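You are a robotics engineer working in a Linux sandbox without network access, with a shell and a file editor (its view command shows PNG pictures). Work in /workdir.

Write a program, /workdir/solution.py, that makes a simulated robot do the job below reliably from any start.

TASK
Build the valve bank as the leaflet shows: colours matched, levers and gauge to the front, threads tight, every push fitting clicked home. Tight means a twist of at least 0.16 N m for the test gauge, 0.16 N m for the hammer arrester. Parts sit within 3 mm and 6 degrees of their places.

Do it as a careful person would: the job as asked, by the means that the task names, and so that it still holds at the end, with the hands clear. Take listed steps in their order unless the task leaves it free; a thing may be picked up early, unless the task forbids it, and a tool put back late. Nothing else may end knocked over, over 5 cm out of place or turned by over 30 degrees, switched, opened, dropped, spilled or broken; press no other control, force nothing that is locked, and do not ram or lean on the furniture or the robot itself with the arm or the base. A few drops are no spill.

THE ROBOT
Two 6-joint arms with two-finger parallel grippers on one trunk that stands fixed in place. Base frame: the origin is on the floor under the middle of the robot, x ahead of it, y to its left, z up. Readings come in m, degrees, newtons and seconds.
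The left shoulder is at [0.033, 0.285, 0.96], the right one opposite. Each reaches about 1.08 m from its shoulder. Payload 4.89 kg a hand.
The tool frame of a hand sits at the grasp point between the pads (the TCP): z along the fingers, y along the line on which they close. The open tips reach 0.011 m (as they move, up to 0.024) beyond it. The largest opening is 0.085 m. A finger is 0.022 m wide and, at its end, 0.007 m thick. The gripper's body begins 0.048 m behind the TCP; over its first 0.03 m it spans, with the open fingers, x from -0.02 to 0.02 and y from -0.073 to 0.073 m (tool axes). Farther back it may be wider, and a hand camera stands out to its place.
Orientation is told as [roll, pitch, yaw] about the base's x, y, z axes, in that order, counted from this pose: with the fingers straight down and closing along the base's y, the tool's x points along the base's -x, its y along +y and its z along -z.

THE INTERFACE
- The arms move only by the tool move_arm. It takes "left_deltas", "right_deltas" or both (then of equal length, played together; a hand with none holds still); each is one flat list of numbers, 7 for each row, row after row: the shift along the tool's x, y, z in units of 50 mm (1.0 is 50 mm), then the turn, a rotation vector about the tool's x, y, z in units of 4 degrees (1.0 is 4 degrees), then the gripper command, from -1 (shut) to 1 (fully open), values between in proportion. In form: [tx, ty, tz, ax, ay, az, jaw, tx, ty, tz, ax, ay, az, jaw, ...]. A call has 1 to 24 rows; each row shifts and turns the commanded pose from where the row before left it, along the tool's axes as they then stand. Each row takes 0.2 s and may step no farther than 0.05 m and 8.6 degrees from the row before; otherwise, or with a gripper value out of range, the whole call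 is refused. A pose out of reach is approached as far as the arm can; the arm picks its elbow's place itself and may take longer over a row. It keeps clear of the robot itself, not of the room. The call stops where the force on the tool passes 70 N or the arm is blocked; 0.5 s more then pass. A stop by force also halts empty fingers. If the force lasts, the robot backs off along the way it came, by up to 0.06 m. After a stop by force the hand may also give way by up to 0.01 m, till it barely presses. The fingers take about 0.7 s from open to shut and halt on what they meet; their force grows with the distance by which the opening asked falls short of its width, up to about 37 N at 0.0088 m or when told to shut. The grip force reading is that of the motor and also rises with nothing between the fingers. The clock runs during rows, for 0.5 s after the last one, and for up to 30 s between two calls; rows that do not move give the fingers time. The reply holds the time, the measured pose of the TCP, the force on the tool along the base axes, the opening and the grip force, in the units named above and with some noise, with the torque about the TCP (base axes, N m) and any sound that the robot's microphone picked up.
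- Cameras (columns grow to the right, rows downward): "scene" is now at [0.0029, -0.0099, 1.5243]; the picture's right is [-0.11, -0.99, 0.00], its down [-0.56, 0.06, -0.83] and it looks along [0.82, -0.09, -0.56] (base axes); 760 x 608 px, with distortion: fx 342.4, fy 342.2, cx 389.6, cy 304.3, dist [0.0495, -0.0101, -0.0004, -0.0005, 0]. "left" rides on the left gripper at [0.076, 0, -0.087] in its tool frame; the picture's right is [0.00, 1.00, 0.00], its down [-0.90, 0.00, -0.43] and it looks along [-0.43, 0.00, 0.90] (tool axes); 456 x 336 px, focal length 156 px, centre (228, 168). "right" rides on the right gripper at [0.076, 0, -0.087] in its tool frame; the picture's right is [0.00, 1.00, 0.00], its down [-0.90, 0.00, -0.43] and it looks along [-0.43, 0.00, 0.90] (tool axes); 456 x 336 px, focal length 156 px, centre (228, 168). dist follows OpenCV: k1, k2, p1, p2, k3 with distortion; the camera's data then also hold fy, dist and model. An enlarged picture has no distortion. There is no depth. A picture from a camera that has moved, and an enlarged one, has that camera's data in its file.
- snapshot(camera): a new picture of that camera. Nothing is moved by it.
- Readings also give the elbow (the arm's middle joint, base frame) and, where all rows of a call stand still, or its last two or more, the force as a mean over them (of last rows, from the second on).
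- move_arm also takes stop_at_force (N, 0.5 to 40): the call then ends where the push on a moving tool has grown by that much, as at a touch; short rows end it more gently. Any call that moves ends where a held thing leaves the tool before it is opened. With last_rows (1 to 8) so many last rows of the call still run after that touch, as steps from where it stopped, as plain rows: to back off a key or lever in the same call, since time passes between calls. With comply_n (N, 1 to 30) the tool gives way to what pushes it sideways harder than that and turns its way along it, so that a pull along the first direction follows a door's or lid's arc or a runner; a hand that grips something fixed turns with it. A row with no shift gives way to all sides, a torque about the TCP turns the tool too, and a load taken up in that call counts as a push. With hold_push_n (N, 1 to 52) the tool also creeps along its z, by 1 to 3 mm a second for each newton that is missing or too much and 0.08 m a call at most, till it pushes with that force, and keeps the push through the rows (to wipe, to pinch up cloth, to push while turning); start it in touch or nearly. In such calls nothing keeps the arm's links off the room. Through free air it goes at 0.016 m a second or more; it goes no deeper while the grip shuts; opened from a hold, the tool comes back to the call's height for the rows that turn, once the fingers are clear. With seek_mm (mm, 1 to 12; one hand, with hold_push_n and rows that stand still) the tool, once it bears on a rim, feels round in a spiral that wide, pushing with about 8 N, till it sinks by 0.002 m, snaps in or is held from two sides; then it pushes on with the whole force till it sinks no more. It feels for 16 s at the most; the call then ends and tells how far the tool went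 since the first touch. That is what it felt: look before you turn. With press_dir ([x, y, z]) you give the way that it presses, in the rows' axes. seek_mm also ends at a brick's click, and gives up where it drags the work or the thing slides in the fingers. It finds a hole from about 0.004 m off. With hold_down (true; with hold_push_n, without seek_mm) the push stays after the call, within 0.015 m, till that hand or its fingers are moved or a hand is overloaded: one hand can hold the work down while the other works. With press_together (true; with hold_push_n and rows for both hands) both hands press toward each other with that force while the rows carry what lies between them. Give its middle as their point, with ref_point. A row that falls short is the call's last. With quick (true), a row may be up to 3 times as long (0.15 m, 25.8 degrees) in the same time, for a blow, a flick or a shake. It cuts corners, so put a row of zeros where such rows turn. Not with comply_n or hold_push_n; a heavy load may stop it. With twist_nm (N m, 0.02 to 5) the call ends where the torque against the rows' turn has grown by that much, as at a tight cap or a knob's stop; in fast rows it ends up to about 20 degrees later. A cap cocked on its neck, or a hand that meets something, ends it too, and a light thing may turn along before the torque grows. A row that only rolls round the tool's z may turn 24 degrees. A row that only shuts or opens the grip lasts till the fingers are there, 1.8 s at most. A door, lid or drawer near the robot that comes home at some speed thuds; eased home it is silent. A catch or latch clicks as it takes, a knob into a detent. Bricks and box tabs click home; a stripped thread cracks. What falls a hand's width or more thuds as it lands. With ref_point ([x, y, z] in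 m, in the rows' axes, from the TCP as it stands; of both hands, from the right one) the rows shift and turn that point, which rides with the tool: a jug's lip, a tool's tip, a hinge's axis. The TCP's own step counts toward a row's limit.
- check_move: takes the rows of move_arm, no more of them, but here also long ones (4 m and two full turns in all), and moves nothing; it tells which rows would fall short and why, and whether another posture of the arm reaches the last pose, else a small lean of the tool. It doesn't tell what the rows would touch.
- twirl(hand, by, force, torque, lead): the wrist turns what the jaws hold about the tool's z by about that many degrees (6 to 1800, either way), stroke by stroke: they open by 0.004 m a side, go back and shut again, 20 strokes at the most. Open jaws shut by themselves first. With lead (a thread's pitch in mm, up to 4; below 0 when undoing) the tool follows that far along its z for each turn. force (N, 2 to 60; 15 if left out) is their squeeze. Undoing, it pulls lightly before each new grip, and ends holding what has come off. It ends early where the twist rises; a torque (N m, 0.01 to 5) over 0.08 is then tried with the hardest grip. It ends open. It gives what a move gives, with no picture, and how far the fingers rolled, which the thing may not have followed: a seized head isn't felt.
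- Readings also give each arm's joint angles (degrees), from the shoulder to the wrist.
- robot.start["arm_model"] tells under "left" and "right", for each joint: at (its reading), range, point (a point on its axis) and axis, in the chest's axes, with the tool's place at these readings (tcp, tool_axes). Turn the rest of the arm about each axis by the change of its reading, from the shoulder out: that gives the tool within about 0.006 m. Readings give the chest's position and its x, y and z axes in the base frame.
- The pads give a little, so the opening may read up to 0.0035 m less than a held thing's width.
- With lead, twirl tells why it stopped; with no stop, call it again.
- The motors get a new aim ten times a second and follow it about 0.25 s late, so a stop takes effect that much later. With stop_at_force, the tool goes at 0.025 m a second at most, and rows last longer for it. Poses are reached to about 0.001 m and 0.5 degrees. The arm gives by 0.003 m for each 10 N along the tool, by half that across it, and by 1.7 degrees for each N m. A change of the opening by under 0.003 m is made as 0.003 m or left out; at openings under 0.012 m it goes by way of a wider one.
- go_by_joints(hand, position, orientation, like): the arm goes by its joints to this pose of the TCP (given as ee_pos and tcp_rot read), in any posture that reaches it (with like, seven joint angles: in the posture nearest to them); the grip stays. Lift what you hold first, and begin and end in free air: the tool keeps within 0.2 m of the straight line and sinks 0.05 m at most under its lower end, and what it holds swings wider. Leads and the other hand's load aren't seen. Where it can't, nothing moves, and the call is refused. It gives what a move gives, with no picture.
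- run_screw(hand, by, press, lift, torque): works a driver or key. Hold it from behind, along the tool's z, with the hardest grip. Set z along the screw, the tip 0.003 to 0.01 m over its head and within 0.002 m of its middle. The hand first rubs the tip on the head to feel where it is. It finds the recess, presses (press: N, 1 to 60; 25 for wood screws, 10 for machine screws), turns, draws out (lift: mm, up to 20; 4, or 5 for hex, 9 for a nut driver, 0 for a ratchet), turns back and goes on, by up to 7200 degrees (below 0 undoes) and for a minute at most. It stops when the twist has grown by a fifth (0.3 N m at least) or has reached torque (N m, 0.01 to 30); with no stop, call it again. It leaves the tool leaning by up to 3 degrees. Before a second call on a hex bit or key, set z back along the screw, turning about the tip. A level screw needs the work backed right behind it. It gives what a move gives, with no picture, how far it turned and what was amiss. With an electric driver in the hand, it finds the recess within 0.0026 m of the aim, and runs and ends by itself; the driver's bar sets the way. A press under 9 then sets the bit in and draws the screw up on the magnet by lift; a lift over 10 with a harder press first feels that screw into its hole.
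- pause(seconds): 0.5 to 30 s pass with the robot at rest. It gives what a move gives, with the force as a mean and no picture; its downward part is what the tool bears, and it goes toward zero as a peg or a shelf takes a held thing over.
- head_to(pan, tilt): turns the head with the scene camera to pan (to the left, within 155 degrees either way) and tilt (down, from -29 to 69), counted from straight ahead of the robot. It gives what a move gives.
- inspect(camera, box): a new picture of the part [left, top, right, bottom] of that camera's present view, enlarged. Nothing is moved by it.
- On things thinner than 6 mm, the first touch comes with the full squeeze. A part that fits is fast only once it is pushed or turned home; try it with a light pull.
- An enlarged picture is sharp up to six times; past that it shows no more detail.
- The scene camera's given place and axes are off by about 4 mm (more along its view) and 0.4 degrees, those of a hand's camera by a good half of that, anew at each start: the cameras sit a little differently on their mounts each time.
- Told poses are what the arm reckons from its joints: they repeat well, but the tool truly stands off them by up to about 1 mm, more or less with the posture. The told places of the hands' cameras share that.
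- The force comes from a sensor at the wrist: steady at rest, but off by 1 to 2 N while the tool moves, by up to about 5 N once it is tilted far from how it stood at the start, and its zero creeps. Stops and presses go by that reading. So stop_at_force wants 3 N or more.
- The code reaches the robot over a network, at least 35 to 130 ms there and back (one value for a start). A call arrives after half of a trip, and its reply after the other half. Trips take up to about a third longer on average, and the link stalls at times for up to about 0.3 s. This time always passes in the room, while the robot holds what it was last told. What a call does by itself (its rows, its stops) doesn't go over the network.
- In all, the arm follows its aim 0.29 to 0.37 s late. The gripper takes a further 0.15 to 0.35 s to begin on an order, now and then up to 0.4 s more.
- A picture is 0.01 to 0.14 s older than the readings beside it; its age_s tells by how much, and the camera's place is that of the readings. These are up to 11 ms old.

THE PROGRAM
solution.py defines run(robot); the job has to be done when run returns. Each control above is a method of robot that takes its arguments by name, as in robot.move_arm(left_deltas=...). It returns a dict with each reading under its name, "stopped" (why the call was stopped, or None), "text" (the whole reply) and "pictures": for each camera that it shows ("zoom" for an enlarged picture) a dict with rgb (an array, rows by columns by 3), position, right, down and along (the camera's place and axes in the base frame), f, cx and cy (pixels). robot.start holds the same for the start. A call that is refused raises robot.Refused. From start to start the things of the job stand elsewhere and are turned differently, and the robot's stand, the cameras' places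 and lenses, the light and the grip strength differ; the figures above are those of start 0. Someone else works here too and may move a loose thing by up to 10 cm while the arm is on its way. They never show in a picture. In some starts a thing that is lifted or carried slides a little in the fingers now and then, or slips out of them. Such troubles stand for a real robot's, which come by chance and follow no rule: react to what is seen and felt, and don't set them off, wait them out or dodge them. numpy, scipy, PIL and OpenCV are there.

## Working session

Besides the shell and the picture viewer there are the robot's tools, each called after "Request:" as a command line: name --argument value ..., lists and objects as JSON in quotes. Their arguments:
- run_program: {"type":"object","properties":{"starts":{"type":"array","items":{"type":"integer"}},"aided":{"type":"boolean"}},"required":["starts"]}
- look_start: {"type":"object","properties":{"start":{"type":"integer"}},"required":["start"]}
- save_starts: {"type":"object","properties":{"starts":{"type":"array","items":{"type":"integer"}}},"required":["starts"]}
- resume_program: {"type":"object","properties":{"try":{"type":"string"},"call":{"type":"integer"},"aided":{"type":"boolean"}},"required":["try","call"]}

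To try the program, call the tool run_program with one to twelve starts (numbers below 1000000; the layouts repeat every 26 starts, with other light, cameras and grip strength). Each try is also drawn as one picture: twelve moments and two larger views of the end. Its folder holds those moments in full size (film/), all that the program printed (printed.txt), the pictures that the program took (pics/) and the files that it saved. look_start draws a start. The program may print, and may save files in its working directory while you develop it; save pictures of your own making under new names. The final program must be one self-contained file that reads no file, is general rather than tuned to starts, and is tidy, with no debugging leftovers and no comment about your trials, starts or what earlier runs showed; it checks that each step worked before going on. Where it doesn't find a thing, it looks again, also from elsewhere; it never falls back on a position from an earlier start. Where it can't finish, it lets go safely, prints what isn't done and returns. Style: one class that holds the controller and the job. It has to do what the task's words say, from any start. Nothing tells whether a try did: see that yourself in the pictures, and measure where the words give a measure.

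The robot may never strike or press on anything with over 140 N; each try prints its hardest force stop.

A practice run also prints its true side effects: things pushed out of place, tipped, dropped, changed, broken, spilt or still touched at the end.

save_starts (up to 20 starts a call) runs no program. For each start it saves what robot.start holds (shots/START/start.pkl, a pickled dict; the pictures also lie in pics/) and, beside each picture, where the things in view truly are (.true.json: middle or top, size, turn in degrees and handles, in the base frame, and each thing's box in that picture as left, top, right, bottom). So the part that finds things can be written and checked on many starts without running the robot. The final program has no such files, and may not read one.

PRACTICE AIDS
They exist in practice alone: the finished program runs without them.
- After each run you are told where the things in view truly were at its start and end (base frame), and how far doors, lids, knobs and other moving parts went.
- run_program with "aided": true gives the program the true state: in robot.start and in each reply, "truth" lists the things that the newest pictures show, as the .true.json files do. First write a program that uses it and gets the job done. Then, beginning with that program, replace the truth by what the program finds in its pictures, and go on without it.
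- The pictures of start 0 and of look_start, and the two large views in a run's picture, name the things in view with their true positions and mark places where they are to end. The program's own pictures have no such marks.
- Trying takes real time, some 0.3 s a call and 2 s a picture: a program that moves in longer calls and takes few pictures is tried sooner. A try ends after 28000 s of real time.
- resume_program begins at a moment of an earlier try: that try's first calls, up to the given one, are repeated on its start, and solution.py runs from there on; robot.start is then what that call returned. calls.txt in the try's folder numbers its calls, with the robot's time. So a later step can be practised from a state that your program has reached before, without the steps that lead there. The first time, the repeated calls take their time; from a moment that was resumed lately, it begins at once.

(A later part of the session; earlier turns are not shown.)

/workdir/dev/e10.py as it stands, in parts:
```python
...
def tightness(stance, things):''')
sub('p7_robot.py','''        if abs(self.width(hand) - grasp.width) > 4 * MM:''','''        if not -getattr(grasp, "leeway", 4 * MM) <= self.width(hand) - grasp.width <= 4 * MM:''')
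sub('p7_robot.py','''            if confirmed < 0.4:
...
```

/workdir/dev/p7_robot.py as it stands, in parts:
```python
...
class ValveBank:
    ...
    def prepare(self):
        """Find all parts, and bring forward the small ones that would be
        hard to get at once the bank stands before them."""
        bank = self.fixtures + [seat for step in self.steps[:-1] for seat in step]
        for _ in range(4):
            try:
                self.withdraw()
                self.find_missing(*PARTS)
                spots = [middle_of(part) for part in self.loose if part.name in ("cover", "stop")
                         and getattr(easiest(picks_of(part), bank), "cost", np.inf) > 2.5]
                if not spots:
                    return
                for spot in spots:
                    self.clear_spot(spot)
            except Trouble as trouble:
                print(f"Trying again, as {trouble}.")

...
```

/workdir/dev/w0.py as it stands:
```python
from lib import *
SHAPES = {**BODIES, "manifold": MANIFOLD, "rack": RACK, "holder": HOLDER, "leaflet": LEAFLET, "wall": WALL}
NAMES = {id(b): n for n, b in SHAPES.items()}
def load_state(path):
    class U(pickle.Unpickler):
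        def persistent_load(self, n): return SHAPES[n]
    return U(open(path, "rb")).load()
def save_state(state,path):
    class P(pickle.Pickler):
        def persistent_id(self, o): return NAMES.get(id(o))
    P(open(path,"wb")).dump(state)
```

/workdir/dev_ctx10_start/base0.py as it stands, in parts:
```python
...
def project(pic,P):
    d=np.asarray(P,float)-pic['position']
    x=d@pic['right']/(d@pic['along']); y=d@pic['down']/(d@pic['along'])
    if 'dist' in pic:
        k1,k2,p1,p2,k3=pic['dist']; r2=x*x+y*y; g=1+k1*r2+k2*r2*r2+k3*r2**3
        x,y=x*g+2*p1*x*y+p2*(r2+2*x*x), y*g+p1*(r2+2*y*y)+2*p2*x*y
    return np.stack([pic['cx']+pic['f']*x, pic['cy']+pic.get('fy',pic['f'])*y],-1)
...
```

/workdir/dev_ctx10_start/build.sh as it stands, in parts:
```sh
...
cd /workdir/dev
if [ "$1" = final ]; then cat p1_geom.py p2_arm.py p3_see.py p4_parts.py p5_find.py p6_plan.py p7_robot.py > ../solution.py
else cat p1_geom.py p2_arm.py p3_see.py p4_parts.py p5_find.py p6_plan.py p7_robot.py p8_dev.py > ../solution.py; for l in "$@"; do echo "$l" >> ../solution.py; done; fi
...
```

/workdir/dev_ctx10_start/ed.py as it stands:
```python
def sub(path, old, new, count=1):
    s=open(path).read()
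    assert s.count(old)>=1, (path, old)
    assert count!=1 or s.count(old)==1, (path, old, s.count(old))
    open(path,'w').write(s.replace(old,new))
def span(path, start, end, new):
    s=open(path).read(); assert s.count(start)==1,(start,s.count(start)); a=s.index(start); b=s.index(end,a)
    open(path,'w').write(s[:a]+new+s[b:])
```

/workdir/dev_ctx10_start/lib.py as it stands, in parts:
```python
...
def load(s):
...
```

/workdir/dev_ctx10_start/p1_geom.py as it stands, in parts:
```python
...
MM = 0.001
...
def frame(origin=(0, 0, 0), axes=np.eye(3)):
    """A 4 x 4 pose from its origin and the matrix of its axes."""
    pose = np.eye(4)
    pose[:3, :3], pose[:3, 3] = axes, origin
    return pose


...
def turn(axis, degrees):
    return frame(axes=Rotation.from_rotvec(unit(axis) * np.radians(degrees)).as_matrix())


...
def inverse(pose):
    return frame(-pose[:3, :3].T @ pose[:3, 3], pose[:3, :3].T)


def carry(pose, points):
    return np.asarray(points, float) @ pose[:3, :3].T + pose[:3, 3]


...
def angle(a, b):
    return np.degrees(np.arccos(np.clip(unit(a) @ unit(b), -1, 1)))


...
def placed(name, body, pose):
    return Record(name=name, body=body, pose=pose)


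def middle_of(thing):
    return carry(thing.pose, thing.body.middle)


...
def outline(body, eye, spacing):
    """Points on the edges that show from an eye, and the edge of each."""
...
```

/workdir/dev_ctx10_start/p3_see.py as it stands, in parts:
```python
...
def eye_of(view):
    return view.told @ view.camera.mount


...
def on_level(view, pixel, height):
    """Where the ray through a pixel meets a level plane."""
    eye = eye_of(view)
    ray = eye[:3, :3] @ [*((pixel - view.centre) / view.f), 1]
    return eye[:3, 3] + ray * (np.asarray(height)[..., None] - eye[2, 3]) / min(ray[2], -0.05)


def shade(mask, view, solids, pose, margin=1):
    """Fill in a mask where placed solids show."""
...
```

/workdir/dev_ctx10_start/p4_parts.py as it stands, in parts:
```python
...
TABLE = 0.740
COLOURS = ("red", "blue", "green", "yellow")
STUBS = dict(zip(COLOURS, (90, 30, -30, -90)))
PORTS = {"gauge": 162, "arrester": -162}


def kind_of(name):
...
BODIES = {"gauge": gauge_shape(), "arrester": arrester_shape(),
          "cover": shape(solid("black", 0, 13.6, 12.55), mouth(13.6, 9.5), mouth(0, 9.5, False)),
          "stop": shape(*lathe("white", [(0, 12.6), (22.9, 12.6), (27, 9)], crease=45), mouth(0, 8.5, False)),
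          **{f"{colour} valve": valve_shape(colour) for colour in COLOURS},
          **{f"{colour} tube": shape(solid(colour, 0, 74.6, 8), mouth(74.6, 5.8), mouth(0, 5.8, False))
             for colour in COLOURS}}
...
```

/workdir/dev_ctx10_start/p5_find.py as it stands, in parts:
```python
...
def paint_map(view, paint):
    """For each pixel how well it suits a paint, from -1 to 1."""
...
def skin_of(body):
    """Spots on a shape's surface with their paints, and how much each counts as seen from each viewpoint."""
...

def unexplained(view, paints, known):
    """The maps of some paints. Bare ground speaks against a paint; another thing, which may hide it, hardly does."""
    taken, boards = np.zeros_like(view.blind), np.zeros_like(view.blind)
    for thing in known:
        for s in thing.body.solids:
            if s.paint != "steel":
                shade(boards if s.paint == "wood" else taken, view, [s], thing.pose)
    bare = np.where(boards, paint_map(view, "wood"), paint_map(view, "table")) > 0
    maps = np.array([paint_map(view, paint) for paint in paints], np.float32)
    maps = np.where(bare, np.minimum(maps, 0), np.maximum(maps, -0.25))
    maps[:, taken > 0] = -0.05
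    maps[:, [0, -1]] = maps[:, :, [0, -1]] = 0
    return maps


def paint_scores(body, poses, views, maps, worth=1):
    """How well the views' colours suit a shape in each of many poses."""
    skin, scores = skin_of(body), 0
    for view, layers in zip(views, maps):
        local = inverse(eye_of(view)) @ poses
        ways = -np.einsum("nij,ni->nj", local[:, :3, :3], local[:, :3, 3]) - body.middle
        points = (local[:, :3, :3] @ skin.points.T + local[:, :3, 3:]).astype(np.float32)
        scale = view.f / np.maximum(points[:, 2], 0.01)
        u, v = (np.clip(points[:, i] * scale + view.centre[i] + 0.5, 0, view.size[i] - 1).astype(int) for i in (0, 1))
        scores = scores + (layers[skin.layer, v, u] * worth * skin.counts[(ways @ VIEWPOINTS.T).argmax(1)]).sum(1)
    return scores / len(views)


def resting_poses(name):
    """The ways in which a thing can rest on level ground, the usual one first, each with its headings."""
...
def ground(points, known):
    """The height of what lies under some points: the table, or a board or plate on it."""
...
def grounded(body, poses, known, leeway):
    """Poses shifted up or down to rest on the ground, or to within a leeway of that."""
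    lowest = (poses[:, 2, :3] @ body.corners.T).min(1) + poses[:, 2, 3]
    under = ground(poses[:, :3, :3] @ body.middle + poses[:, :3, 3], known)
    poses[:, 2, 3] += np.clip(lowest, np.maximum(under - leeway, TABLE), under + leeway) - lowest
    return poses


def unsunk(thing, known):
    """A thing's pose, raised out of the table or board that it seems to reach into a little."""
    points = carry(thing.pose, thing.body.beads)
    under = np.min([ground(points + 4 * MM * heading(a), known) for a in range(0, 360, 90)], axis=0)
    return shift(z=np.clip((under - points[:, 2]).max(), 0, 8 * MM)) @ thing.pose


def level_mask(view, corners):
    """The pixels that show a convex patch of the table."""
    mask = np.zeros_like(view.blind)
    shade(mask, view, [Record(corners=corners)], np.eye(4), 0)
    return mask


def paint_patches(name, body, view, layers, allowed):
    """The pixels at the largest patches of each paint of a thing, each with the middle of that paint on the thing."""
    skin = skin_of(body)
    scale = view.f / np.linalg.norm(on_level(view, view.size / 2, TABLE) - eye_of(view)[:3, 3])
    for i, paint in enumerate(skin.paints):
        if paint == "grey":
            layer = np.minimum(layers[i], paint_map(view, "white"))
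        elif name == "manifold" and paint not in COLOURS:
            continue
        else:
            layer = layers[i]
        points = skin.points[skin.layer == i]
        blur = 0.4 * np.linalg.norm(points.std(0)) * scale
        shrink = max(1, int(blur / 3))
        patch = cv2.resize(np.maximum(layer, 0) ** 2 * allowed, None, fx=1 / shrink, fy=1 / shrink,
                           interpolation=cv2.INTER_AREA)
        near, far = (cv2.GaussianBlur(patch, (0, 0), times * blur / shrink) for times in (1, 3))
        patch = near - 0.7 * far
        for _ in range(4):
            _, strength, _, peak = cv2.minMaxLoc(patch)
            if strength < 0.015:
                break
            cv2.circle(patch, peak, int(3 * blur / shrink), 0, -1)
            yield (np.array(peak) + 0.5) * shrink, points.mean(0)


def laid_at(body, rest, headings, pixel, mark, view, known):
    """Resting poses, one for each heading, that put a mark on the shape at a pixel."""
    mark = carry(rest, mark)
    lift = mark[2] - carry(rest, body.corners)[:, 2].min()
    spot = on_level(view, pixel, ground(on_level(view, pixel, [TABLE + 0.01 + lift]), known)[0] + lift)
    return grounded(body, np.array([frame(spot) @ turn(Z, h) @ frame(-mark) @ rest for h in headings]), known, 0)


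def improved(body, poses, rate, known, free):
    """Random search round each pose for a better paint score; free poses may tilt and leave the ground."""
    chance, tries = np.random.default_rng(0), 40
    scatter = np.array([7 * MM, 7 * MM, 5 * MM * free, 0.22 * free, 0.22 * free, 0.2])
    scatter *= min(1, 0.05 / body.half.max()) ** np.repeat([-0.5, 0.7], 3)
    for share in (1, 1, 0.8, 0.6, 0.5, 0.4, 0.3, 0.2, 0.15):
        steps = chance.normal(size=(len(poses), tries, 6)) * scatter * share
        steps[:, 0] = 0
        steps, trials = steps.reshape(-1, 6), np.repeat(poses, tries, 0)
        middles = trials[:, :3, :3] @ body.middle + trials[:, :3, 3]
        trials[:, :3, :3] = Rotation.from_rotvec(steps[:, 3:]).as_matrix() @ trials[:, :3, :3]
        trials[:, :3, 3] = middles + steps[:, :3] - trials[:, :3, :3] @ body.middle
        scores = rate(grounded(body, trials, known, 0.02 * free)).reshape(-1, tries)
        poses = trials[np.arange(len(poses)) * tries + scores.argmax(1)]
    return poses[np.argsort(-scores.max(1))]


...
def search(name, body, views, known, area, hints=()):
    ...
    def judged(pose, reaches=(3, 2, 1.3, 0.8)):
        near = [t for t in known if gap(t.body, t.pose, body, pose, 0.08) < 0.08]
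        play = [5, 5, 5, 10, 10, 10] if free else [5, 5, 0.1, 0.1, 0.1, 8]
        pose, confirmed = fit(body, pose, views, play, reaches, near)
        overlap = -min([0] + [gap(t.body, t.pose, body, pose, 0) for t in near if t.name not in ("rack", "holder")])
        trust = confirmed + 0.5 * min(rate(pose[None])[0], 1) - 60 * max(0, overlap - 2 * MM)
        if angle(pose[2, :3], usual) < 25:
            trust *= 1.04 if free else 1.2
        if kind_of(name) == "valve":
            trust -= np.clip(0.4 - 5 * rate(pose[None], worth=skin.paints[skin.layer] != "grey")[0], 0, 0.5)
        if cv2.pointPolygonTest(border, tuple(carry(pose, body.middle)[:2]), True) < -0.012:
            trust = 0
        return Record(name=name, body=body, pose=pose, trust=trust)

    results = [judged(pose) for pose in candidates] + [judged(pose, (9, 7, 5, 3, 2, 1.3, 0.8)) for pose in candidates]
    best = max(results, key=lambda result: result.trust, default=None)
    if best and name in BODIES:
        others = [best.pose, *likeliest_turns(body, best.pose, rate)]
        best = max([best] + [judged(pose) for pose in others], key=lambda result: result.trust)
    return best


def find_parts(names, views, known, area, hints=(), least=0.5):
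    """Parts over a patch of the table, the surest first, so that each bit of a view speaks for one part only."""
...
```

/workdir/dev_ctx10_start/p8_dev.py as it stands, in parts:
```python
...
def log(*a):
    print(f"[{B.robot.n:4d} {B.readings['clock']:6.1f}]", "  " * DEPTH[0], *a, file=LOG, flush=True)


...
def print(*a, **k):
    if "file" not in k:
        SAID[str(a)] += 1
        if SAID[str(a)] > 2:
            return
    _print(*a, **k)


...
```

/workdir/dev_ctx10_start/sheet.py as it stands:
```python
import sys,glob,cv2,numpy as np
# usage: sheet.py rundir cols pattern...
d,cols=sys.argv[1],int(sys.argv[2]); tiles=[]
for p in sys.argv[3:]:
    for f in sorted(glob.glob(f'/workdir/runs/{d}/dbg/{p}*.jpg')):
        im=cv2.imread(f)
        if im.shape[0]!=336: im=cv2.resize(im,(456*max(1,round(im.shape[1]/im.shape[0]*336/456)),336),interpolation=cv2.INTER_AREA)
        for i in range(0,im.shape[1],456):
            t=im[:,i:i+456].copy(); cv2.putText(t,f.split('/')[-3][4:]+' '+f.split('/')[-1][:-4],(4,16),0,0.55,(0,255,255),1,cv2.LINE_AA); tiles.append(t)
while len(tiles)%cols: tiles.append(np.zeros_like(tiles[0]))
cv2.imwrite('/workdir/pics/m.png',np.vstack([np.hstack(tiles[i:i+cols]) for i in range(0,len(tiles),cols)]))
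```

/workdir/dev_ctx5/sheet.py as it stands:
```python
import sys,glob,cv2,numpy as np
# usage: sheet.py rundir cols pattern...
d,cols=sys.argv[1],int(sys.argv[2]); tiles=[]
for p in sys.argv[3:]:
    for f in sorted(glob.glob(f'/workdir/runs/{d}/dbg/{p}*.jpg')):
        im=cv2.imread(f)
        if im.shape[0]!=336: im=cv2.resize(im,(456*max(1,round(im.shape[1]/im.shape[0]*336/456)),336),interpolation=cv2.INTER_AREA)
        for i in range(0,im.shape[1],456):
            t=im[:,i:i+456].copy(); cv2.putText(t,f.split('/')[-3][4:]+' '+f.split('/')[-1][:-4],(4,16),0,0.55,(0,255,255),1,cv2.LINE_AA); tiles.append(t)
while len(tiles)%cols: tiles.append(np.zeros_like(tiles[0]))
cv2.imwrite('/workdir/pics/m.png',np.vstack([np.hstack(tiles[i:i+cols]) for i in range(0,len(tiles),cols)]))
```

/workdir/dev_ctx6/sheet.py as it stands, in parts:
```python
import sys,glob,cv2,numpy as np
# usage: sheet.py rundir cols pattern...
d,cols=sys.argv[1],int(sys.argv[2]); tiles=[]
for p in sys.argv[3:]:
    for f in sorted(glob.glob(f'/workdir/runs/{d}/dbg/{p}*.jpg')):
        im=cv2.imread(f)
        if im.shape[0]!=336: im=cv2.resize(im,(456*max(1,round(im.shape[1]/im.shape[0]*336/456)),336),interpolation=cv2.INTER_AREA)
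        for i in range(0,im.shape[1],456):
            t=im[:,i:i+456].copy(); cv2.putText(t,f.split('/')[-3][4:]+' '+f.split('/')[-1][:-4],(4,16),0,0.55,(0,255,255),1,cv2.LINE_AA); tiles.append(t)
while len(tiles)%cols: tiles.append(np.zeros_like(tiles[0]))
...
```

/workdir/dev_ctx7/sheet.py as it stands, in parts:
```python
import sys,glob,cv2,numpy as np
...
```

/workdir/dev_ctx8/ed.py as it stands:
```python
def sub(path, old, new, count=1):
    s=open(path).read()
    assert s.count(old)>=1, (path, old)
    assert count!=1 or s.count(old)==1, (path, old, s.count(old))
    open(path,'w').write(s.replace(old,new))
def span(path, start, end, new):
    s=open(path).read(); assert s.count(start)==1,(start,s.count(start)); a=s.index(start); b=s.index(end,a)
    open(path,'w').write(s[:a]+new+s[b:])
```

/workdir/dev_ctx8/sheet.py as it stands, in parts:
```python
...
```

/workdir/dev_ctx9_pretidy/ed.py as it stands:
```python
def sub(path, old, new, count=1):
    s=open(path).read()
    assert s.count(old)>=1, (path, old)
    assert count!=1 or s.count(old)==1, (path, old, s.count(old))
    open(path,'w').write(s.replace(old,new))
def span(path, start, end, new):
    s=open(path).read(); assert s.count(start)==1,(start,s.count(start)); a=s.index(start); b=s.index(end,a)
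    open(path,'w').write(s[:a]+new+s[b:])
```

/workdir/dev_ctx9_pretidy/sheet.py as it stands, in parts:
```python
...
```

```bash
cd /workdir/runs/042_start184 && cut -c1-190 log.txt | head -150
```

```text
[ 692 1255.4]  fetch stop@[820, 60, 903]t0
[ 692 1255.4]    find_missing stop
[ 698 1256.5]      found (1s of 1) []
[ 698 1256.5]      examine [0.88, 0.09, 0.76] 0.115
[ 702 1268.7]        found (1s of 1) []
[ 702 1268.7]      examine [0.879, -0.077, 0.76] 0.115
[ 707 1284.0]        found (1s of 1) [stop@[793, -104, 757]t102 tr0.79]
[ 707 1284.0]    examine [0.793, -0.104, 0.757]
[ 711 1291.9]      found (1s of 1) []
[ 711 1291.9]    find_missing stop
[ 718 1298.5]      found (0s of 1) [stop@[843, 83, 757]t0 tr0.53]
[ 718 1298.5]      examine [0.843, 0.083, 0.757]
[ 722 1311.0]        found (1s of 1) []
[ 722 1311.0]      examine [0.88, 0.09, 0.76] 0.115
[ 726 1321.4]        found (1s of 1) []
[ 726 1321.4]      examine [0.72, 0.091, 0.76] 0.115
[ 730 1330.6]        found (0s of 1) []
[ 730 1330.6]      examine [0.879, -0.077, 0.76] 0.115
[ 735 1343.7]        found (1s of 1) []
[ 735 1343.7]      examine [0.88, 0.257, 0.76] 0.115
[ 741 1360.9]        found (1s of 1) []
[ 741 1360.9]      examine [1.04, 0.09, 0.76] 0.115
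[ 746 1371.4]        found (0s of 1) []
[ 746 1371.4]      examine [0.719, -0.076, 0.76] 0.115
[ 752 1387.9]        found (1s of 1) []
[ 752 1387.9]      examine [0.72, 0.257, 0.76] 0.115
[ 757 1401.9]        found (1s of 1) []
[ 757 1401.9]      examine [1.039, -0.077, 0.76] 0.115
[ 762 1417.8]        found (0s of 1) []
[ 762 1417.8]      examine [1.04, 0.256, 0.76] 0.115
[ 767 1434.3]        found (1s of 1) []
[ 767 1434.3]      examine [0.879, -0.243, 0.76] 0.115
[ 772 1449.1]        found (0s of 1) []
[ 772 1449.1]      examine [0.881, 0.423, 0.76] 0.115
[ 777 1462.7]        found (0s of 1) []
[ 777 1462.7]      examine [0.719, -0.243, 0.76] 0.115
[ 782 1475.9]        found (0s of 1) []
[ 782 1475.9]      examine [0.721, 0.424, 0.76] 0.115
[ 787 1488.2]        found (0s of 1) []
[ 787 1488.2]      examine [1.039, -0.244, 0.76] 0.115
[ 792 1502.6]        found (0s of 1) []
[ 792 1502.6]      examine [1.041, 0.423, 0.76] 0.115
[ 797 1517.2]        found (0s of 1) []
[ 797 1517.2]      examine [0.878, -0.41, 0.76] 0.115
[ 802 1531.1]        found (0s of 1) []
[ 802 1531.1]      examine [0.881, 0.59, 0.761] 0.115
[ 807 1544.5]        found (0s of 1) []
[ 807 1544.5]      examine [0.718, -0.409, 0.76] 0.115
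[ 812 1557.3]        found (0s of 1) []
[ 812 1557.3]      examine [0.721, 0.591, 0.76] 0.115
[ 817 1569.8]        found (0s of 1) []
[ 817 1569.8]      examine [1.038, -0.41, 0.76] 0.115
[ 822 1583.4]        found (0s of 1) []
[ 822 1583.4]      examine [1.041, 0.59, 0.761] 0.115
[ 827 1599.0]        found (0s of 1) []
[ 827 1599.0]    TROUBLE the stop was not found
[ 827 1599.0]  fetch stop@[820, 60, 903]t0
[ 827 1599.0]    find_missing stop
[ 834 1605.3]      found (0s of 1) [stop@[852, 89, 756]t90 tr0.51]
[ 834 1605.3]      examine [0.852, 0.089, 0.756]
[ 838 1616.5]        found (1s of 1) []
[ 838 1616.5]      examine [0.88, 0.09, 0.76] 0.115
[ 842 1626.3]        found (1s of 1) []
[ 842 1626.3]      examine [0.72, 0.091, 0.76] 0.115
[ 846 1635.6]        found (0s of 1) []
[ 846 1635.6]      examine [0.879, -0.077, 0.76] 0.115
[ 851 1648.7]        found (1s of 1) [stop@[792, -104, 757]t77 tr0.76]
[ 851 1648.7]    examine [0.792, -0.104, 0.757]
[ 855 1656.6]      found (1s of 1) []
[ 855 1656.6]    find_missing stop
[ 862 1663.1]      found (1s of 1) [stop@[847, 88, 756]t90 tr0.92]
[ 862 1663.1]      examine [0.847, 0.088, 0.756]
[ 867 1678.6]        found (1s of 1) [stop@[847, 87, 756]t90 tr0.97]
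[ 867 1678.6]    examine [0.847, 0.087, 0.756]
[ 872 1689.0]      found (1s of 1) [stop@[847, 87, 756]t90 tr0.99]
[ 872 1689.0]    plan (1s) []
[ 872 1689.0]    move_aside stop@[847, 87, 756]t90 tr0.99
[ 872 1689.0]    move_aside stop@[847, 87, 756]t90 tr0.99 <function pinches_of at 0x7fd8b8d0db20>
[ 872 1689.0]      pick <left w32 c7.9 lean6 roll13 op50> stop@[847, 87, 756]t90 tr0.99
[ 874 1717.2]        pre 0.85 d[ 0.08 -0.22 -0.09] r[-0.45 -0.12 -0.02]
[ 875 1718.4]        settled 1 d[ 0.06 -0.09  0.2 ] r[-0.05 -0.28 -0.13]
[ 877 1722.1]        shut 0.0273
[ 877 1722.1]        took d[0.05 0.08 0.11] r[-0.05  0.02 -0.13] w 0.0273 g 43.8 F [-0.6  -0.25  0.16]
[ 878 1723.9]      put_aside left
[ 878 1723.9]        TROUBLE the left hand has no clear way
[ 878 1723.9]  put_aside left
[ 878 1723.9]    TROUBLE the left hand has no clear way
[ 878 1723.9]  DROP 0.035724610869304875 0.1171205610447432 0.045
[ 882 1744.7]  fetch stop@[820, 60, 903]t0
[ 882 1744.7]    find_missing stop
[ 889 1750.8]      found (0s of 1) [stop@[906, 163, 754]t0 tr1.05]
[ 889 1750.8]      examine [0.906, 0.163, 0.754]
[ 893 1760.2]        found (1s of 1) [stop@[906, 162, 754]t180 tr0.82]
[ 893 1760.2]    examine [0.906, 0.162, 0.754]
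[ 897 1765.2]      found (1s of 1) [stop@[905, 162, 754]t180 tr0.80]
[ 897 1765.2]    plan (3s) [<left w25 c2.0>, <right w25 c17.0>]
[ 897 1765.2]    pick <left w25 c0.9 lean30 roll85 op43> stop@[905, 162, 754]t180 tr0.80
[ 899 1774.3]      pre 0.87 d[ 0.29 -0.29 -0.07] r[ 0.02 -0.    0.01]
[ 900 1775.6]      settled 1 d[ 0.66 -0.17  0.05] r[-0.    0.07 -0.13]
[ 902 1779.2]      shut 0.0248
[ 902 1779.2]      took d[ 0.37 -0.01 -0.14] r[-0.    0.07 -0.13] w 0.0248 g 43.2 F [-1.02 -0.02  0.72]
[ 903 1781.0]  DROP 0.044024339495607634 -0.04892382247727378 0.03
```

```bash
cd /workdir/dev && python3 sheet.py 042_start184 4 0702 0707 0722 0726 0838 0842 0867 0874
```

```text
(no output)
```

View /workdir/pics/m.png

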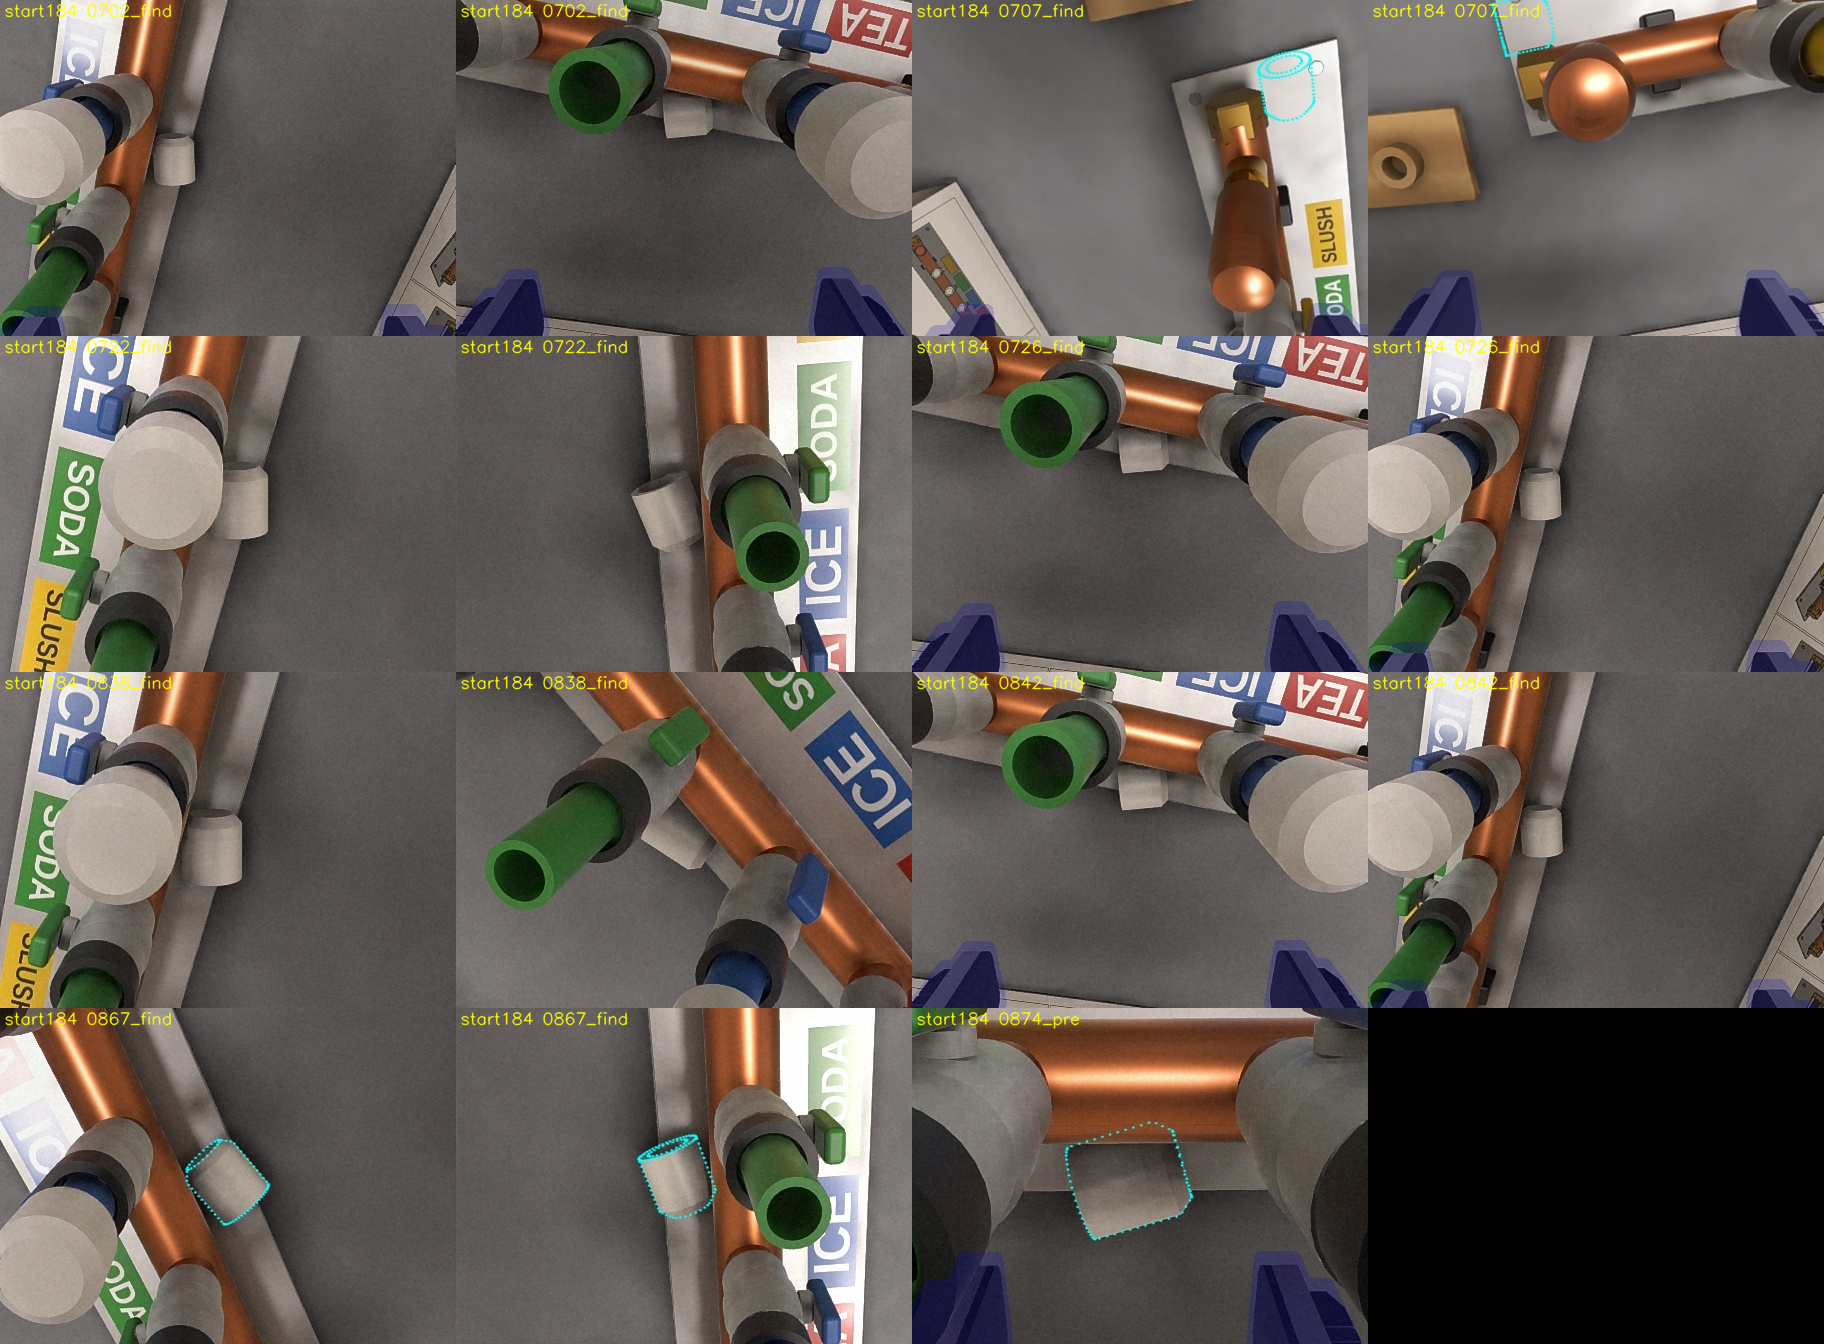

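```bash
cd /workdir/dev && grep -l "_find" *.py | head; cat >> w0.py <<'E'
def load_dump(f):
    d=pickle.load(open(f,'rb')); vs=[]
    for s in d['views']:
        rgb=cv2.imdecode(s.png,1); cam=Record(mount=s.mount,grey=s.grey)
        v=Record(camera=cam,told=s.told,f=s.f,centre=s.centre,size=s.size,tone=np.log(cv2.GaussianBlur(rgb.astype(np.float32),(0,0),0.8)+10),blind=cv2.imdecode(s.blindpng,0),paints={},rgb=rgb)
        vs.append(v)
    d['views']=vs; d['known']=[placed(n,SHAPES[n],p) for n,p in d['known']]
    d['hints']=[placed(n,SHAPES[n],p) for n,p in d.get('hints',[])]
    return d
E
cat > e11.py <<'E'
from ed import *
span('p5_find.py','def unexplained(view, paints, known):','def paint_scores(','''def covered(view, known):
    """The pixels that show known things, and those that show wooden boards. The manifold's plate counts as ground."""
    taken, boards = np.zeros_like(view.blind), np.zeros_like(view.blind)
    for thing in known:
        for s in thing.body.solids:
            if s.paint != "steel":
                shade(boards if s.paint == "wood" else taken, view, [s], thing.pose)
    return taken, boards


def unexplained(view, paints, known):
    """The maps of some paints. Bare ground speaks against a paint; another thing, which may hide it, hardly does."""
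    taken, boards = covered(view, known)
    bare = np.where(boards, paint_map(view, "wood"), paint_map(view, "table")) > 0
    maps = np.array([paint_map(view, paint) for paint in paints], np.float32)
    maps = np.where(bare, np.minimum(maps, 0), np.maximum(maps, -0.25))
    maps[:, taken > 0] = -0.05
    maps[:, [0, -1]] = maps[:, :, [0, -1]] = 0
    return maps


''')
span('p5_find.py','def paint_patches(','def laid_at(','''def table_scale(view):
    """How many pixels a metre on the table spans in the middle of a view."""
    return view.f / np.linalg.norm(on_level(view, view.size / 2, TABLE) - eye_of(view)[:3, 3])


def peaks_of(strengths, apart):
    """The pixels at the highest few peaks of a map, which is used up by this."""
    for _ in range(4):
        _, strength, _, peak = cv2.minMaxLoc(strengths)
        if strength < 0.015:
            return
        cv2.circle(strengths, peak, int(apart), 0, -1)
        yield np.array(peak) + 0.5


def paint_patches(name, body, view, layers, allowed):
    """The pixels at the largest patches of each paint of a thing, each with the middle of that paint on the thing."""
    skin = skin_of(body)
    for i, paint in enumerate(skin.paints):
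        if paint == "grey":
            layer = np.minimum(layers[i], paint_map(view, "white"))
        elif name == "manifold" and paint not in COLOURS:
            continue
        else:
            layer = layers[i]
        points = skin.points[skin.layer == i]
        blur = 0.4 * np.linalg.norm(points.std(0)) * table_scale(view)
        shrink = max(1, int(blur / 3))
        patch = cv2.resize(np.maximum(layer, 0) ** 2 * allowed, None, fx=1 / shrink, fy=1 / shrink,
                           interpolation=cv2.INTER_AREA)
        near, far = (cv2.GaussianBlur(patch, (0, 0), times * blur / shrink) for times in (1, 3))
        for peak in peaks_of(near - 0.7 * far, 3 * blur / shrink):
            yield peak * shrink, points.mean(0)


def edge_patches(body, view, known, allowed):
    """The pixels that are most ringed by edges which no known thing accounts for."""
    radius = body.half.max() * table_scale(view)
    taken = cv2.dilate(covered(view, known)[0] | view.blind, np.ones((7, 7), np.uint8))
    slopes = np.array(np.gradient(view.tone.mean(2)))
    u, v = slopes / np.maximum(np.hypot(*slopes), 0.04) * (taken == 0)
    uu, uv, vv = (cv2.GaussianBlur(product, (0, 0), radius) for product in (u * u, u * v, v * v))
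    return peaks_of(((uu + vv) / 2 - np.hypot((uu - vv) / 2, uv)) * allowed, radius)


''')
span('p5_find.py','    results = [judged(pose) for pose in candidates]','    if best and name in BODIES:','''    wide = 9, 7, 5, 3, 2, 1.3, 0.8
    results = [judged(pose) for pose in candidates] + [judged(pose, wide) for pose in candidates]
    if free and name in SMALL_PARTS and all(result.trust < 0.9 for result in results):  # a sheen or shadow may hide it
        results += [judged(pose, wide) for view in views
                    for pixel in edge_patches(body, view, known, level_mask(view, area))
                    for rest, headings in resting_poses(name)
                    for pose in laid_at(body, rest, headings[::2], pixel, body.middle, view, known)]
    best = max(results, key=lambda result: result.trust, default=None)
''')
sub('p5_find.py','''        trust = confirmed + 0.5 * min(rate(pose[None])[0], 1) - 60 * max(0, overlap - 2 * MM)
''','''        paint = min(0.5 * rate(pose[None])[0], 0.5, confirmed if free else 0.5)
        trust = confirmed + paint - 60 * max(0, overlap - 2 * MM)
''')
sub('p4_parts.py','''PORTS = {"gauge": 162, "arrester": -162}
''','''PORTS = {"gauge": 162, "arrester": -162}
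SMALL_PARTS = ("cover", "stop")
''')
sub('p7_robot.py','''part.name in ("cover", "stop")''','''part.name in SMALL_PARTS''')
E
./py e11.py; cat > w6.py <<'E'
from w0 import *
import glob
for f in sorted(glob.glob(sys.argv[1])):
    d=load_dump(f)
    if len(d['views'])<2: continue
    t=time.time(); out=find_parts(d['names'],d['views'],d['known'],d['area'],d['hints'],least=0.55)
    print(f[-13:-9],d['area'].mean(0)[:2].round(2),'was',[(n,(carry(p,BODIES[n].middle)*1000).round().astype(int).tolist()) for n,p in d['things']],'now',[(x.name,(middle_of(x)*1000).round().astype(int).tolist(),round(angle(x.pose[:3,2],Z)),round(float(x.trust),2)) for x in out],round(time.time()-t),flush=True)
E
./py w6.py '/workdir/runs/042_start184/dbg/*_find.pkl'
```

```text
lib.py
t28.py
u1.py
u11.py
u2.py
u3.py
u4.py
0702 [0.88 0.09] was [] now [('stop', [847, 87, 756], 89, 0.91)] 5
0707 [ 0.88 -0.08] was [('stop', [793, -104, 757])] now [('stop', [843, -103, 743], 79, 0.68)] 3
0711 [ 0.79 -0.1 ] was [] now [('stop', [778, -106, 751], 96, 0.82)] 4
0722 [0.84 0.08] was [] now [] 5
0726 [0.88 0.09] was [] now [('stop', [847, 87, 756], 89, 0.99)] 5
0730 [0.72 0.09] was [] now [] 2
0735 [ 0.88 -0.08] was [] now [('stop', [843, -102, 743], 74, 0.58)] 3
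0741 [0.88 0.26] was [] now [] 4
0746 [1.04 0.09] was [] now [] 2
0752 [ 0.72 -0.08] was [] now [] 3
0757 [0.72 0.26] was [] now [] 3
0762 [ 1.04 -0.08] was [] now [] 1
0767 [1.04 0.26] was [] now [] 2
0772 [ 0.88 -0.24] was [] now [] 2
0777 [0.88 0.42] was [] now [] 2
0782 [ 0.72 -0.24] was [] now [] 2
0787 [0.72 0.42] was [] now [] 3
0792 [ 1.04 -0.24] was [] now [] 0
0797 [1.04 0.42] was [] now [] 2
0802 [ 0.88 -0.41] was [] now [] 2
0807 [0.88 0.59] was [] now [] 2
0812 [ 0.72 -0.41] was [] now [] 2
0817 [0.72 0.59] was [] now [] 2
0822 [ 1.04 -0.41] was [] now [] 1
0827 [1.04 0.59] was [] now [] 2
0838 [0.85 0.09] was [] now [('stop', [847, 87, 756], 90, 0.91)] 6
0842 [0.88 0.09] was [] now [('stop', [847, 87, 756], 90, 1.03)] 6
0846 [0.72 0.09] was [] now [] 2
0851 [ 0.88 -0.08] was [('stop', [792, -104, 757])] now [('stop', [778, -104, 749], 104, 0.73)] 4
0855 [ 0.79 -0.1 ] was [] now [('stop', [779, -106, 750], 81, 0.8)] 4
0867 [0.85 0.09] was [('stop', [847, 87, 756])] now [('stop', [847, 87, 756], 90, 0.97)] 1
0872 [0.85 0.09] was [('stop', [847, 87, 756])] now [('stop', [847, 87, 756], 90, 0.99)] 1
0893 [0.91 0.16] was [('stop', [906, 162, 754])] now [('stop', [906, 162, 754], 180, 0.84)] 6
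0897 [0.91 0.16] was [('stop', [905, 162, 754])] now [('stop', [905, 162, 754], 180, 0.8)] 6
```

```bash
cd /workdir/dev && cat > w7.py <<'E'
from w0 import *
tiles=[]
for f in sys.argv[2:]:
    d=load_dump(f); name=sys.argv[1]; b=BODIES[name]
    for v in d['views']:
        im=v.rgb.copy(); tk=cv2.dilate(covered(v,d['known'])[0]|v.blind,np.ones((7,7),np.uint8)); im[tk>0]=im[tk>0]*0.5+[0,0,60]
        for i,p in enumerate(edge_patches(b,v,d['known'],level_mask(v,d['area']))): cv2.circle(im,tuple(p.astype(int)),6,(255,0,0),2); cv2.putText(im,str(i),tuple(p.astype(int)+6),0,0.6,(255,255,0),2)
        tiles.append(im[:,:,::-1])
while len(tiles)%4: tiles.append(tiles[0]*0)
cv2.imwrite('/workdir/pics/m.png',np.vstack([np.hstack(tiles[i:i+4]) for i in range(0,len(tiles),4)]))
E
D=/workdir/runs/042_start184/dbg; ./py w7.py stop $D/0722_find.pkl $D/0702_find.pkl $D/0711_find.pkl $D/0838_find.pkl
```

```text
(no output)
```

View /workdir/pics/m.png

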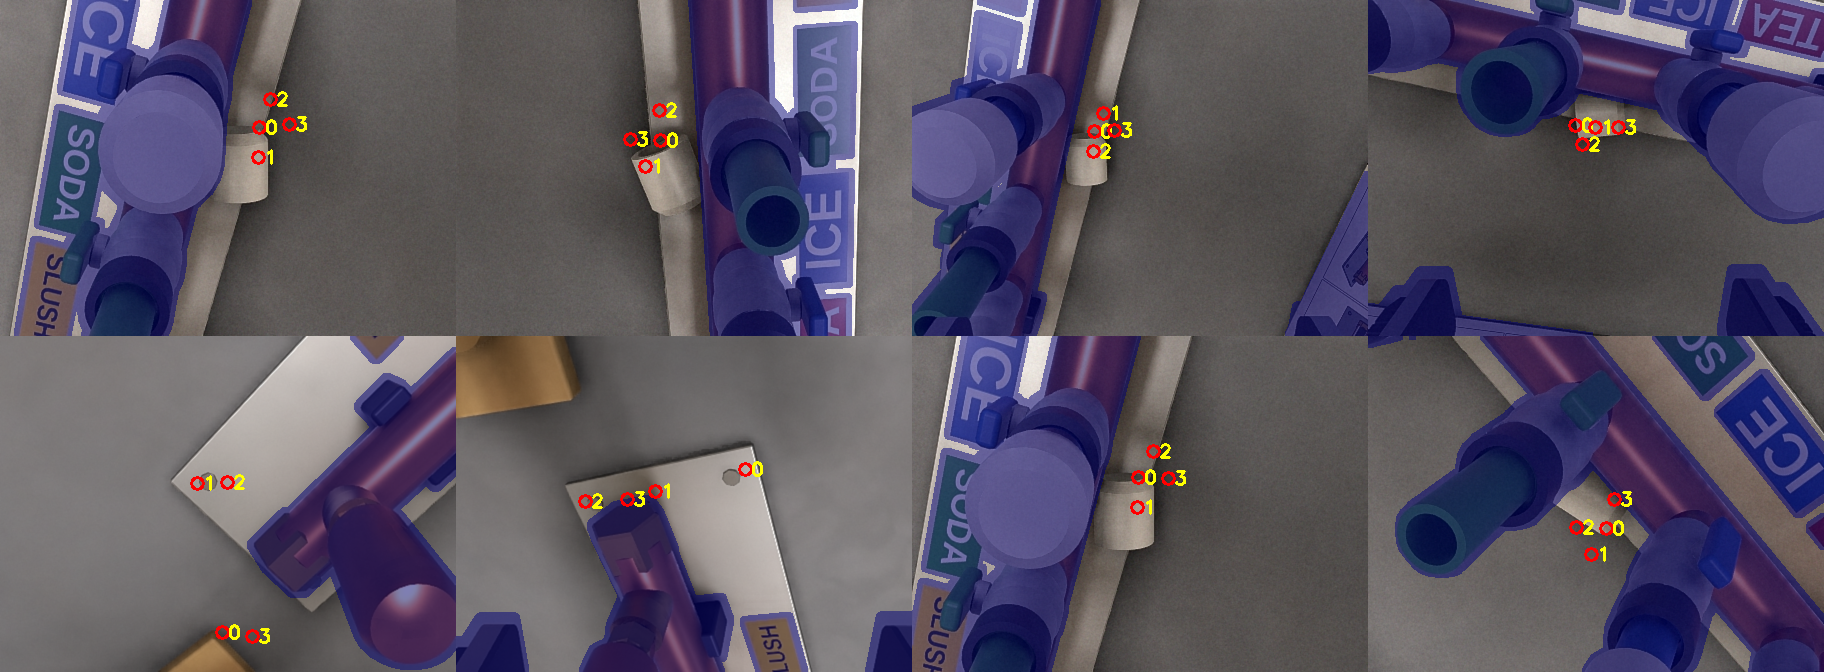

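```bash
cd /workdir/dev && cp ../dev_ctx10_start/p5_find.py p5_find.py && cat > e11.py <<'E'
from ed import *
span('p5_find.py','def unexplained(view, paints, known):','def paint_scores(','''def covered(view, known):
    """The pixels that show known things, and those that show wooden boards. The manifold's plate counts as ground."""
    taken, boards = np.zeros_like(view.blind), np.zeros_like(view.blind)
    for thing in known:
        for s in thing.body.solids:
            if s.paint != "steel":
                shade(boards if s.paint == "wood" else taken, view, [s], thing.pose)
    return taken, boards


def unexplained(view, paints, known):
    """The maps of some paints. Bare ground speaks against a paint; another thing, which may hide it, hardly does."""
    taken, boards = covered(view, known)
    bare = np.where(boards, paint_map(view, "wood"), paint_map(view, "table")) > 0
    maps = np.array([paint_map(view, paint) for paint in paints], np.float32)
    maps = np.where(bare, np.minimum(maps, 0), np.maximum(maps, -0.25))
    maps[:, taken > 0] = -0.05
    maps[:, [0, -1]] = maps[:, :, [0, -1]] = 0
    return maps


''')
sub('p5_find.py','def improved(body','''def stray_edges(view, known):
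    """For each of six directions a map of the edges that run that way and that no known thing accounts for."""
    down, right = np.gradient(cv2.GaussianBlur(view.tone.mean(2), (0, 0), 1))
    strength, course = np.clip(np.hypot(down, right) / 0.02 - 0.3, 0, 1), np.arctan2(right, -down)
    maps = np.array([cv2.GaussianBlur(strength * np.cos(course - way) ** 8, (0, 0), 2.5)
                     for way in np.radians(range(0, 180, 30))])
    maps[:, cv2.dilate(covered(view, known)[0] | view.blind, np.ones((7, 7), np.uint8)) > 0] = 0.1
    maps[:, [0, -1]] = maps[:, :, [0, -1]] = 0
    return maps


def edge_guesses(name, views, known, area):
    """For each way in which a part can rest, its pose on a patch of the table where it has most stray edges round it."""
    body, maps = BODIES[name], [stray_edges(view, known) for view in views]
    grid = [np.arange(low, high, 3 * MM) for low, high in zip(area.min(0)[:2], area.max(0))]
    spots = np.stack(np.meshgrid(*grid, TABLE), -1).reshape(-1, 3)
    spots[:, 2] = ground(spots, known)
    shifts = spots - area.mean(0)
    for rest, headings in resting_poses(name):
        centred = frame(-carry(rest, body.middle)) @ rest
        for pose in grounded(body, np.array([frame(area.mean(0)) @ turn(Z, h) @ centred for h in headings]), [], 0):
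            scores = 0
            for view, layers in zip(views, maps):
                points, edge = outline(body, carry(inverse(pose), eye_of(view)[:3, 3]), 4 * MM)
                run, fall = (project(view, carry(pose, body.b[edge])) - project(view, carry(pose, body.a[edge]))).T
                way = np.round(np.degrees(np.arctan2(fall, run)) / 30).astype(int) % 6
                u, v = np.clip(project(view, carry(pose, points) + shifts[:, None]), 0, view.size - 1).astype(int).T
                scores = scores + layers[way[:, None], v, u].mean(0)
            yield frame(shifts[scores.argmax()]) @ pose


def improved(body''')
span('p5_find.py','    results = [judged(pose) for pose in candidates]','    if best and name in BODIES:','''    wide = 9, 7, 5, 3, 2, 1.3, 0.8
    results = [judged(pose) for pose in candidates] + [judged(pose, wide) for pose in candidates]
    if free and name in SMALL_PARTS and all(result.trust < 0.9 for result in results):  # in a sheen or a shadow?
        results += [judged(pose, wide[2:]) for pose in edge_guesses(name, views, known, area)]
    best = max(results, key=lambda result: result.trust, default=None)
''')
sub('p5_find.py','''        trust = confirmed + 0.5 * min(rate(pose[None])[0], 1) - 60 * max(0, overlap - 2 * MM)
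''','''        if free and name in SMALL_PARTS:
            overlap = max(overlap, unsunk(placed(name, body, pose), known)[2, 3] - pose[2, 3])
        paint = min(0.5 * rate(pose[None])[0], 0.5, confirmed if free else 0.5)
        trust = confirmed + paint - 60 * max(0, overlap - 2 * MM)
''')
E
./py e11.py; ./py w6.py '/workdir/runs/042_start184/dbg/*_find.pkl'
```

```text
0702 [0.88 0.09] was [] now [('stop', [850, 88, 756], 89, 0.58)] 3
0707 [ 0.88 -0.08] was [('stop', [793, -104, 757])] now [] 3
0711 [ 0.79 -0.1 ] was [] now [('stop', [777, -103, 757], 82, 0.7)] 2
0722 [0.84 0.08] was [] now [('stop', [848, 85, 758], 79, 0.64)] 3
0726 [0.88 0.09] was [] now [('stop', [850, 88, 756], 90, 0.59)] 3
0730 [0.72 0.09] was [] now [] 2
0735 [ 0.88 -0.08] was [] now [] 3
0741 [0.88 0.26] was [] now [] 3
0746 [1.04 0.09] was [] now [] 2
0752 [ 0.72 -0.08] was [] now [] 3
0757 [0.72 0.26] was [] now [] 3
0762 [ 1.04 -0.08] was [] now [] 2
0767 [1.04 0.26] was [] now [] 2
0772 [ 0.88 -0.24] was [] now [] 2
0777 [0.88 0.42] was [] now [] 2
0782 [ 0.72 -0.24] was [] now [] 2
0787 [0.72 0.42] was [] now [] 2
0792 [ 1.04 -0.24] was [] now [] 2
0797 [1.04 0.42] was [] now [] 2
0802 [ 0.88 -0.41] was [] now [] 2
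0807 [0.88 0.59] was [] now [] 2
0812 [ 0.72 -0.41] was [] now [] 1
0817 [0.72 0.59] was [] now [] 1
0822 [ 1.04 -0.41] was [] now [] 1
0827 [1.04 0.59] was [] now [] 2
0838 [0.85 0.09] was [] now [('stop', [847, 87, 756], 90, 0.91)] 2
0842 [0.88 0.09] was [] now [('stop', [848, 86, 757], 94, 0.87)] 3
0846 [0.72 0.09] was [] now [] 2
0851 [ 0.88 -0.08] was [('stop', [792, -104, 757])] now [('stop', [793, -101, 761], 102, 0.64)] 3
0855 [ 0.79 -0.1 ] was [] now [('stop', [776, -103, 757], 80, 0.75)] 2
0867 [0.85 0.09] was [('stop', [847, 87, 756])] now [('stop', [847, 87, 756], 90, 0.97)] 1
0872 [0.85 0.09] was [('stop', [847, 87, 756])] now [('stop', [847, 87, 756], 90, 0.99)] 1
0893 [0.91 0.16] was [('stop', [906, 162, 754])] now [('stop', [906, 162, 754], 180, 0.84)] 2
0897 [0.91 0.16] was [('stop', [905, 162, 754])] now [('stop', [905, 162, 754], 180, 0.8)] 2
```

```bash
cd /workdir/dev && cat > e12.py <<'E'
from ed import *
span('p5_find.py','def covered(view, known):','def paint_scores(','''def covered(view, known):
    """The pixels that show known things: wooden boards, the steel plate, and all the rest."""
    masks = {paint: np.zeros_like(view.blind) for paint in ("wood", "steel", "rest")}
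    for thing in known:
        for s in thing.body.solids:
            shade(masks.get(s.paint, masks["rest"]), view, [s], thing.pose)
    return masks.values()


def unexplained(view, paints, known):
    """The maps of some paints. Bare ground speaks against a paint; another thing, which may hide it, hardly does.
    White on the plate may be just its sheen."""
    boards, plate, taken = covered(view, known)
    bare = np.where(boards, paint_map(view, "wood"), paint_map(view, "table")) > 0
    maps = np.array([np.minimum(paint_map(view, paint), 1 - 0.6 * plate * (paint == "white")) for paint in paints],
                    np.float32)
    maps = np.where(bare, np.minimum(maps, 0), np.maximum(maps, -0.25))
    maps[:, taken > 0] = -0.05
    maps[:, [0, -1]] = maps[:, :, [0, -1]] = 0
    return maps


''')
span('p5_find.py','''    down, right = np.gradient(''','''    maps[:, [0, -1]] = maps[:, :, [0, -1]] = 0
    return maps


def edge_guesses''','''    (_, plate, taken), brush = covered(view, known), np.ones((7, 7), np.uint8)
    explained = cv2.dilate(taken | view.blind, brush) | cv2.morphologyEx(plate, cv2.MORPH_GRADIENT, brush)
    down, right = np.gradient(cv2.GaussianBlur(view.tone.mean(2), (0, 0), 1))
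    strength, course = np.clip(np.hypot(down, right) / 0.02 - 0.3, 0, 1), np.arctan2(right, -down)
    maps = np.array([cv2.GaussianBlur(np.where(explained, 0.1, strength * np.cos(course - way) ** 8), (0, 0), 2.5)
                     for way in np.radians(range(0, 180, 30))])
''')
sub('p5_find.py','''        results += [judged(pose, wide[2:]) for pose in edge_guesses(name, views, known, area)]
''','''        results += [judged(pose, reaches) for pose in edge_guesses(name, views, known, area)
                    for reaches in (wide[2:], wide[4:])]
''')
E
./py e12.py; ./py w6.py '/workdir/runs/042_start184/dbg/*_find.pkl' | grep -v "now \[\]"
```

```text
0702 [0.88 0.09] was [] now [('stop', [847, 86, 757], 95, 0.72)] 4
0722 [0.84 0.08] was [] now [('stop', [847, 87, 756], 90, 0.81)] 3
0726 [0.88 0.09] was [] now [('stop', [850, 88, 756], 90, 0.56)] 4
0838 [0.85 0.09] was [] now [('stop', [847, 87, 756], 90, 0.91)] 3
0842 [0.88 0.09] was [] now [('stop', [847, 86, 757], 94, 0.84)] 4
0867 [0.85 0.09] was [('stop', [847, 87, 756])] now [('stop', [847, 87, 756], 90, 0.9)] 3
0872 [0.85 0.09] was [('stop', [847, 87, 756])] now [('stop', [847, 87, 756], 90, 0.92)] 3
0893 [0.91 0.16] was [('stop', [906, 162, 754])] now [('stop', [906, 162, 754], 180, 0.84)] 3
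0897 [0.91 0.16] was [('stop', [905, 162, 754])] now [('stop', [905, 162, 754], 180, 0.8)] 3
```

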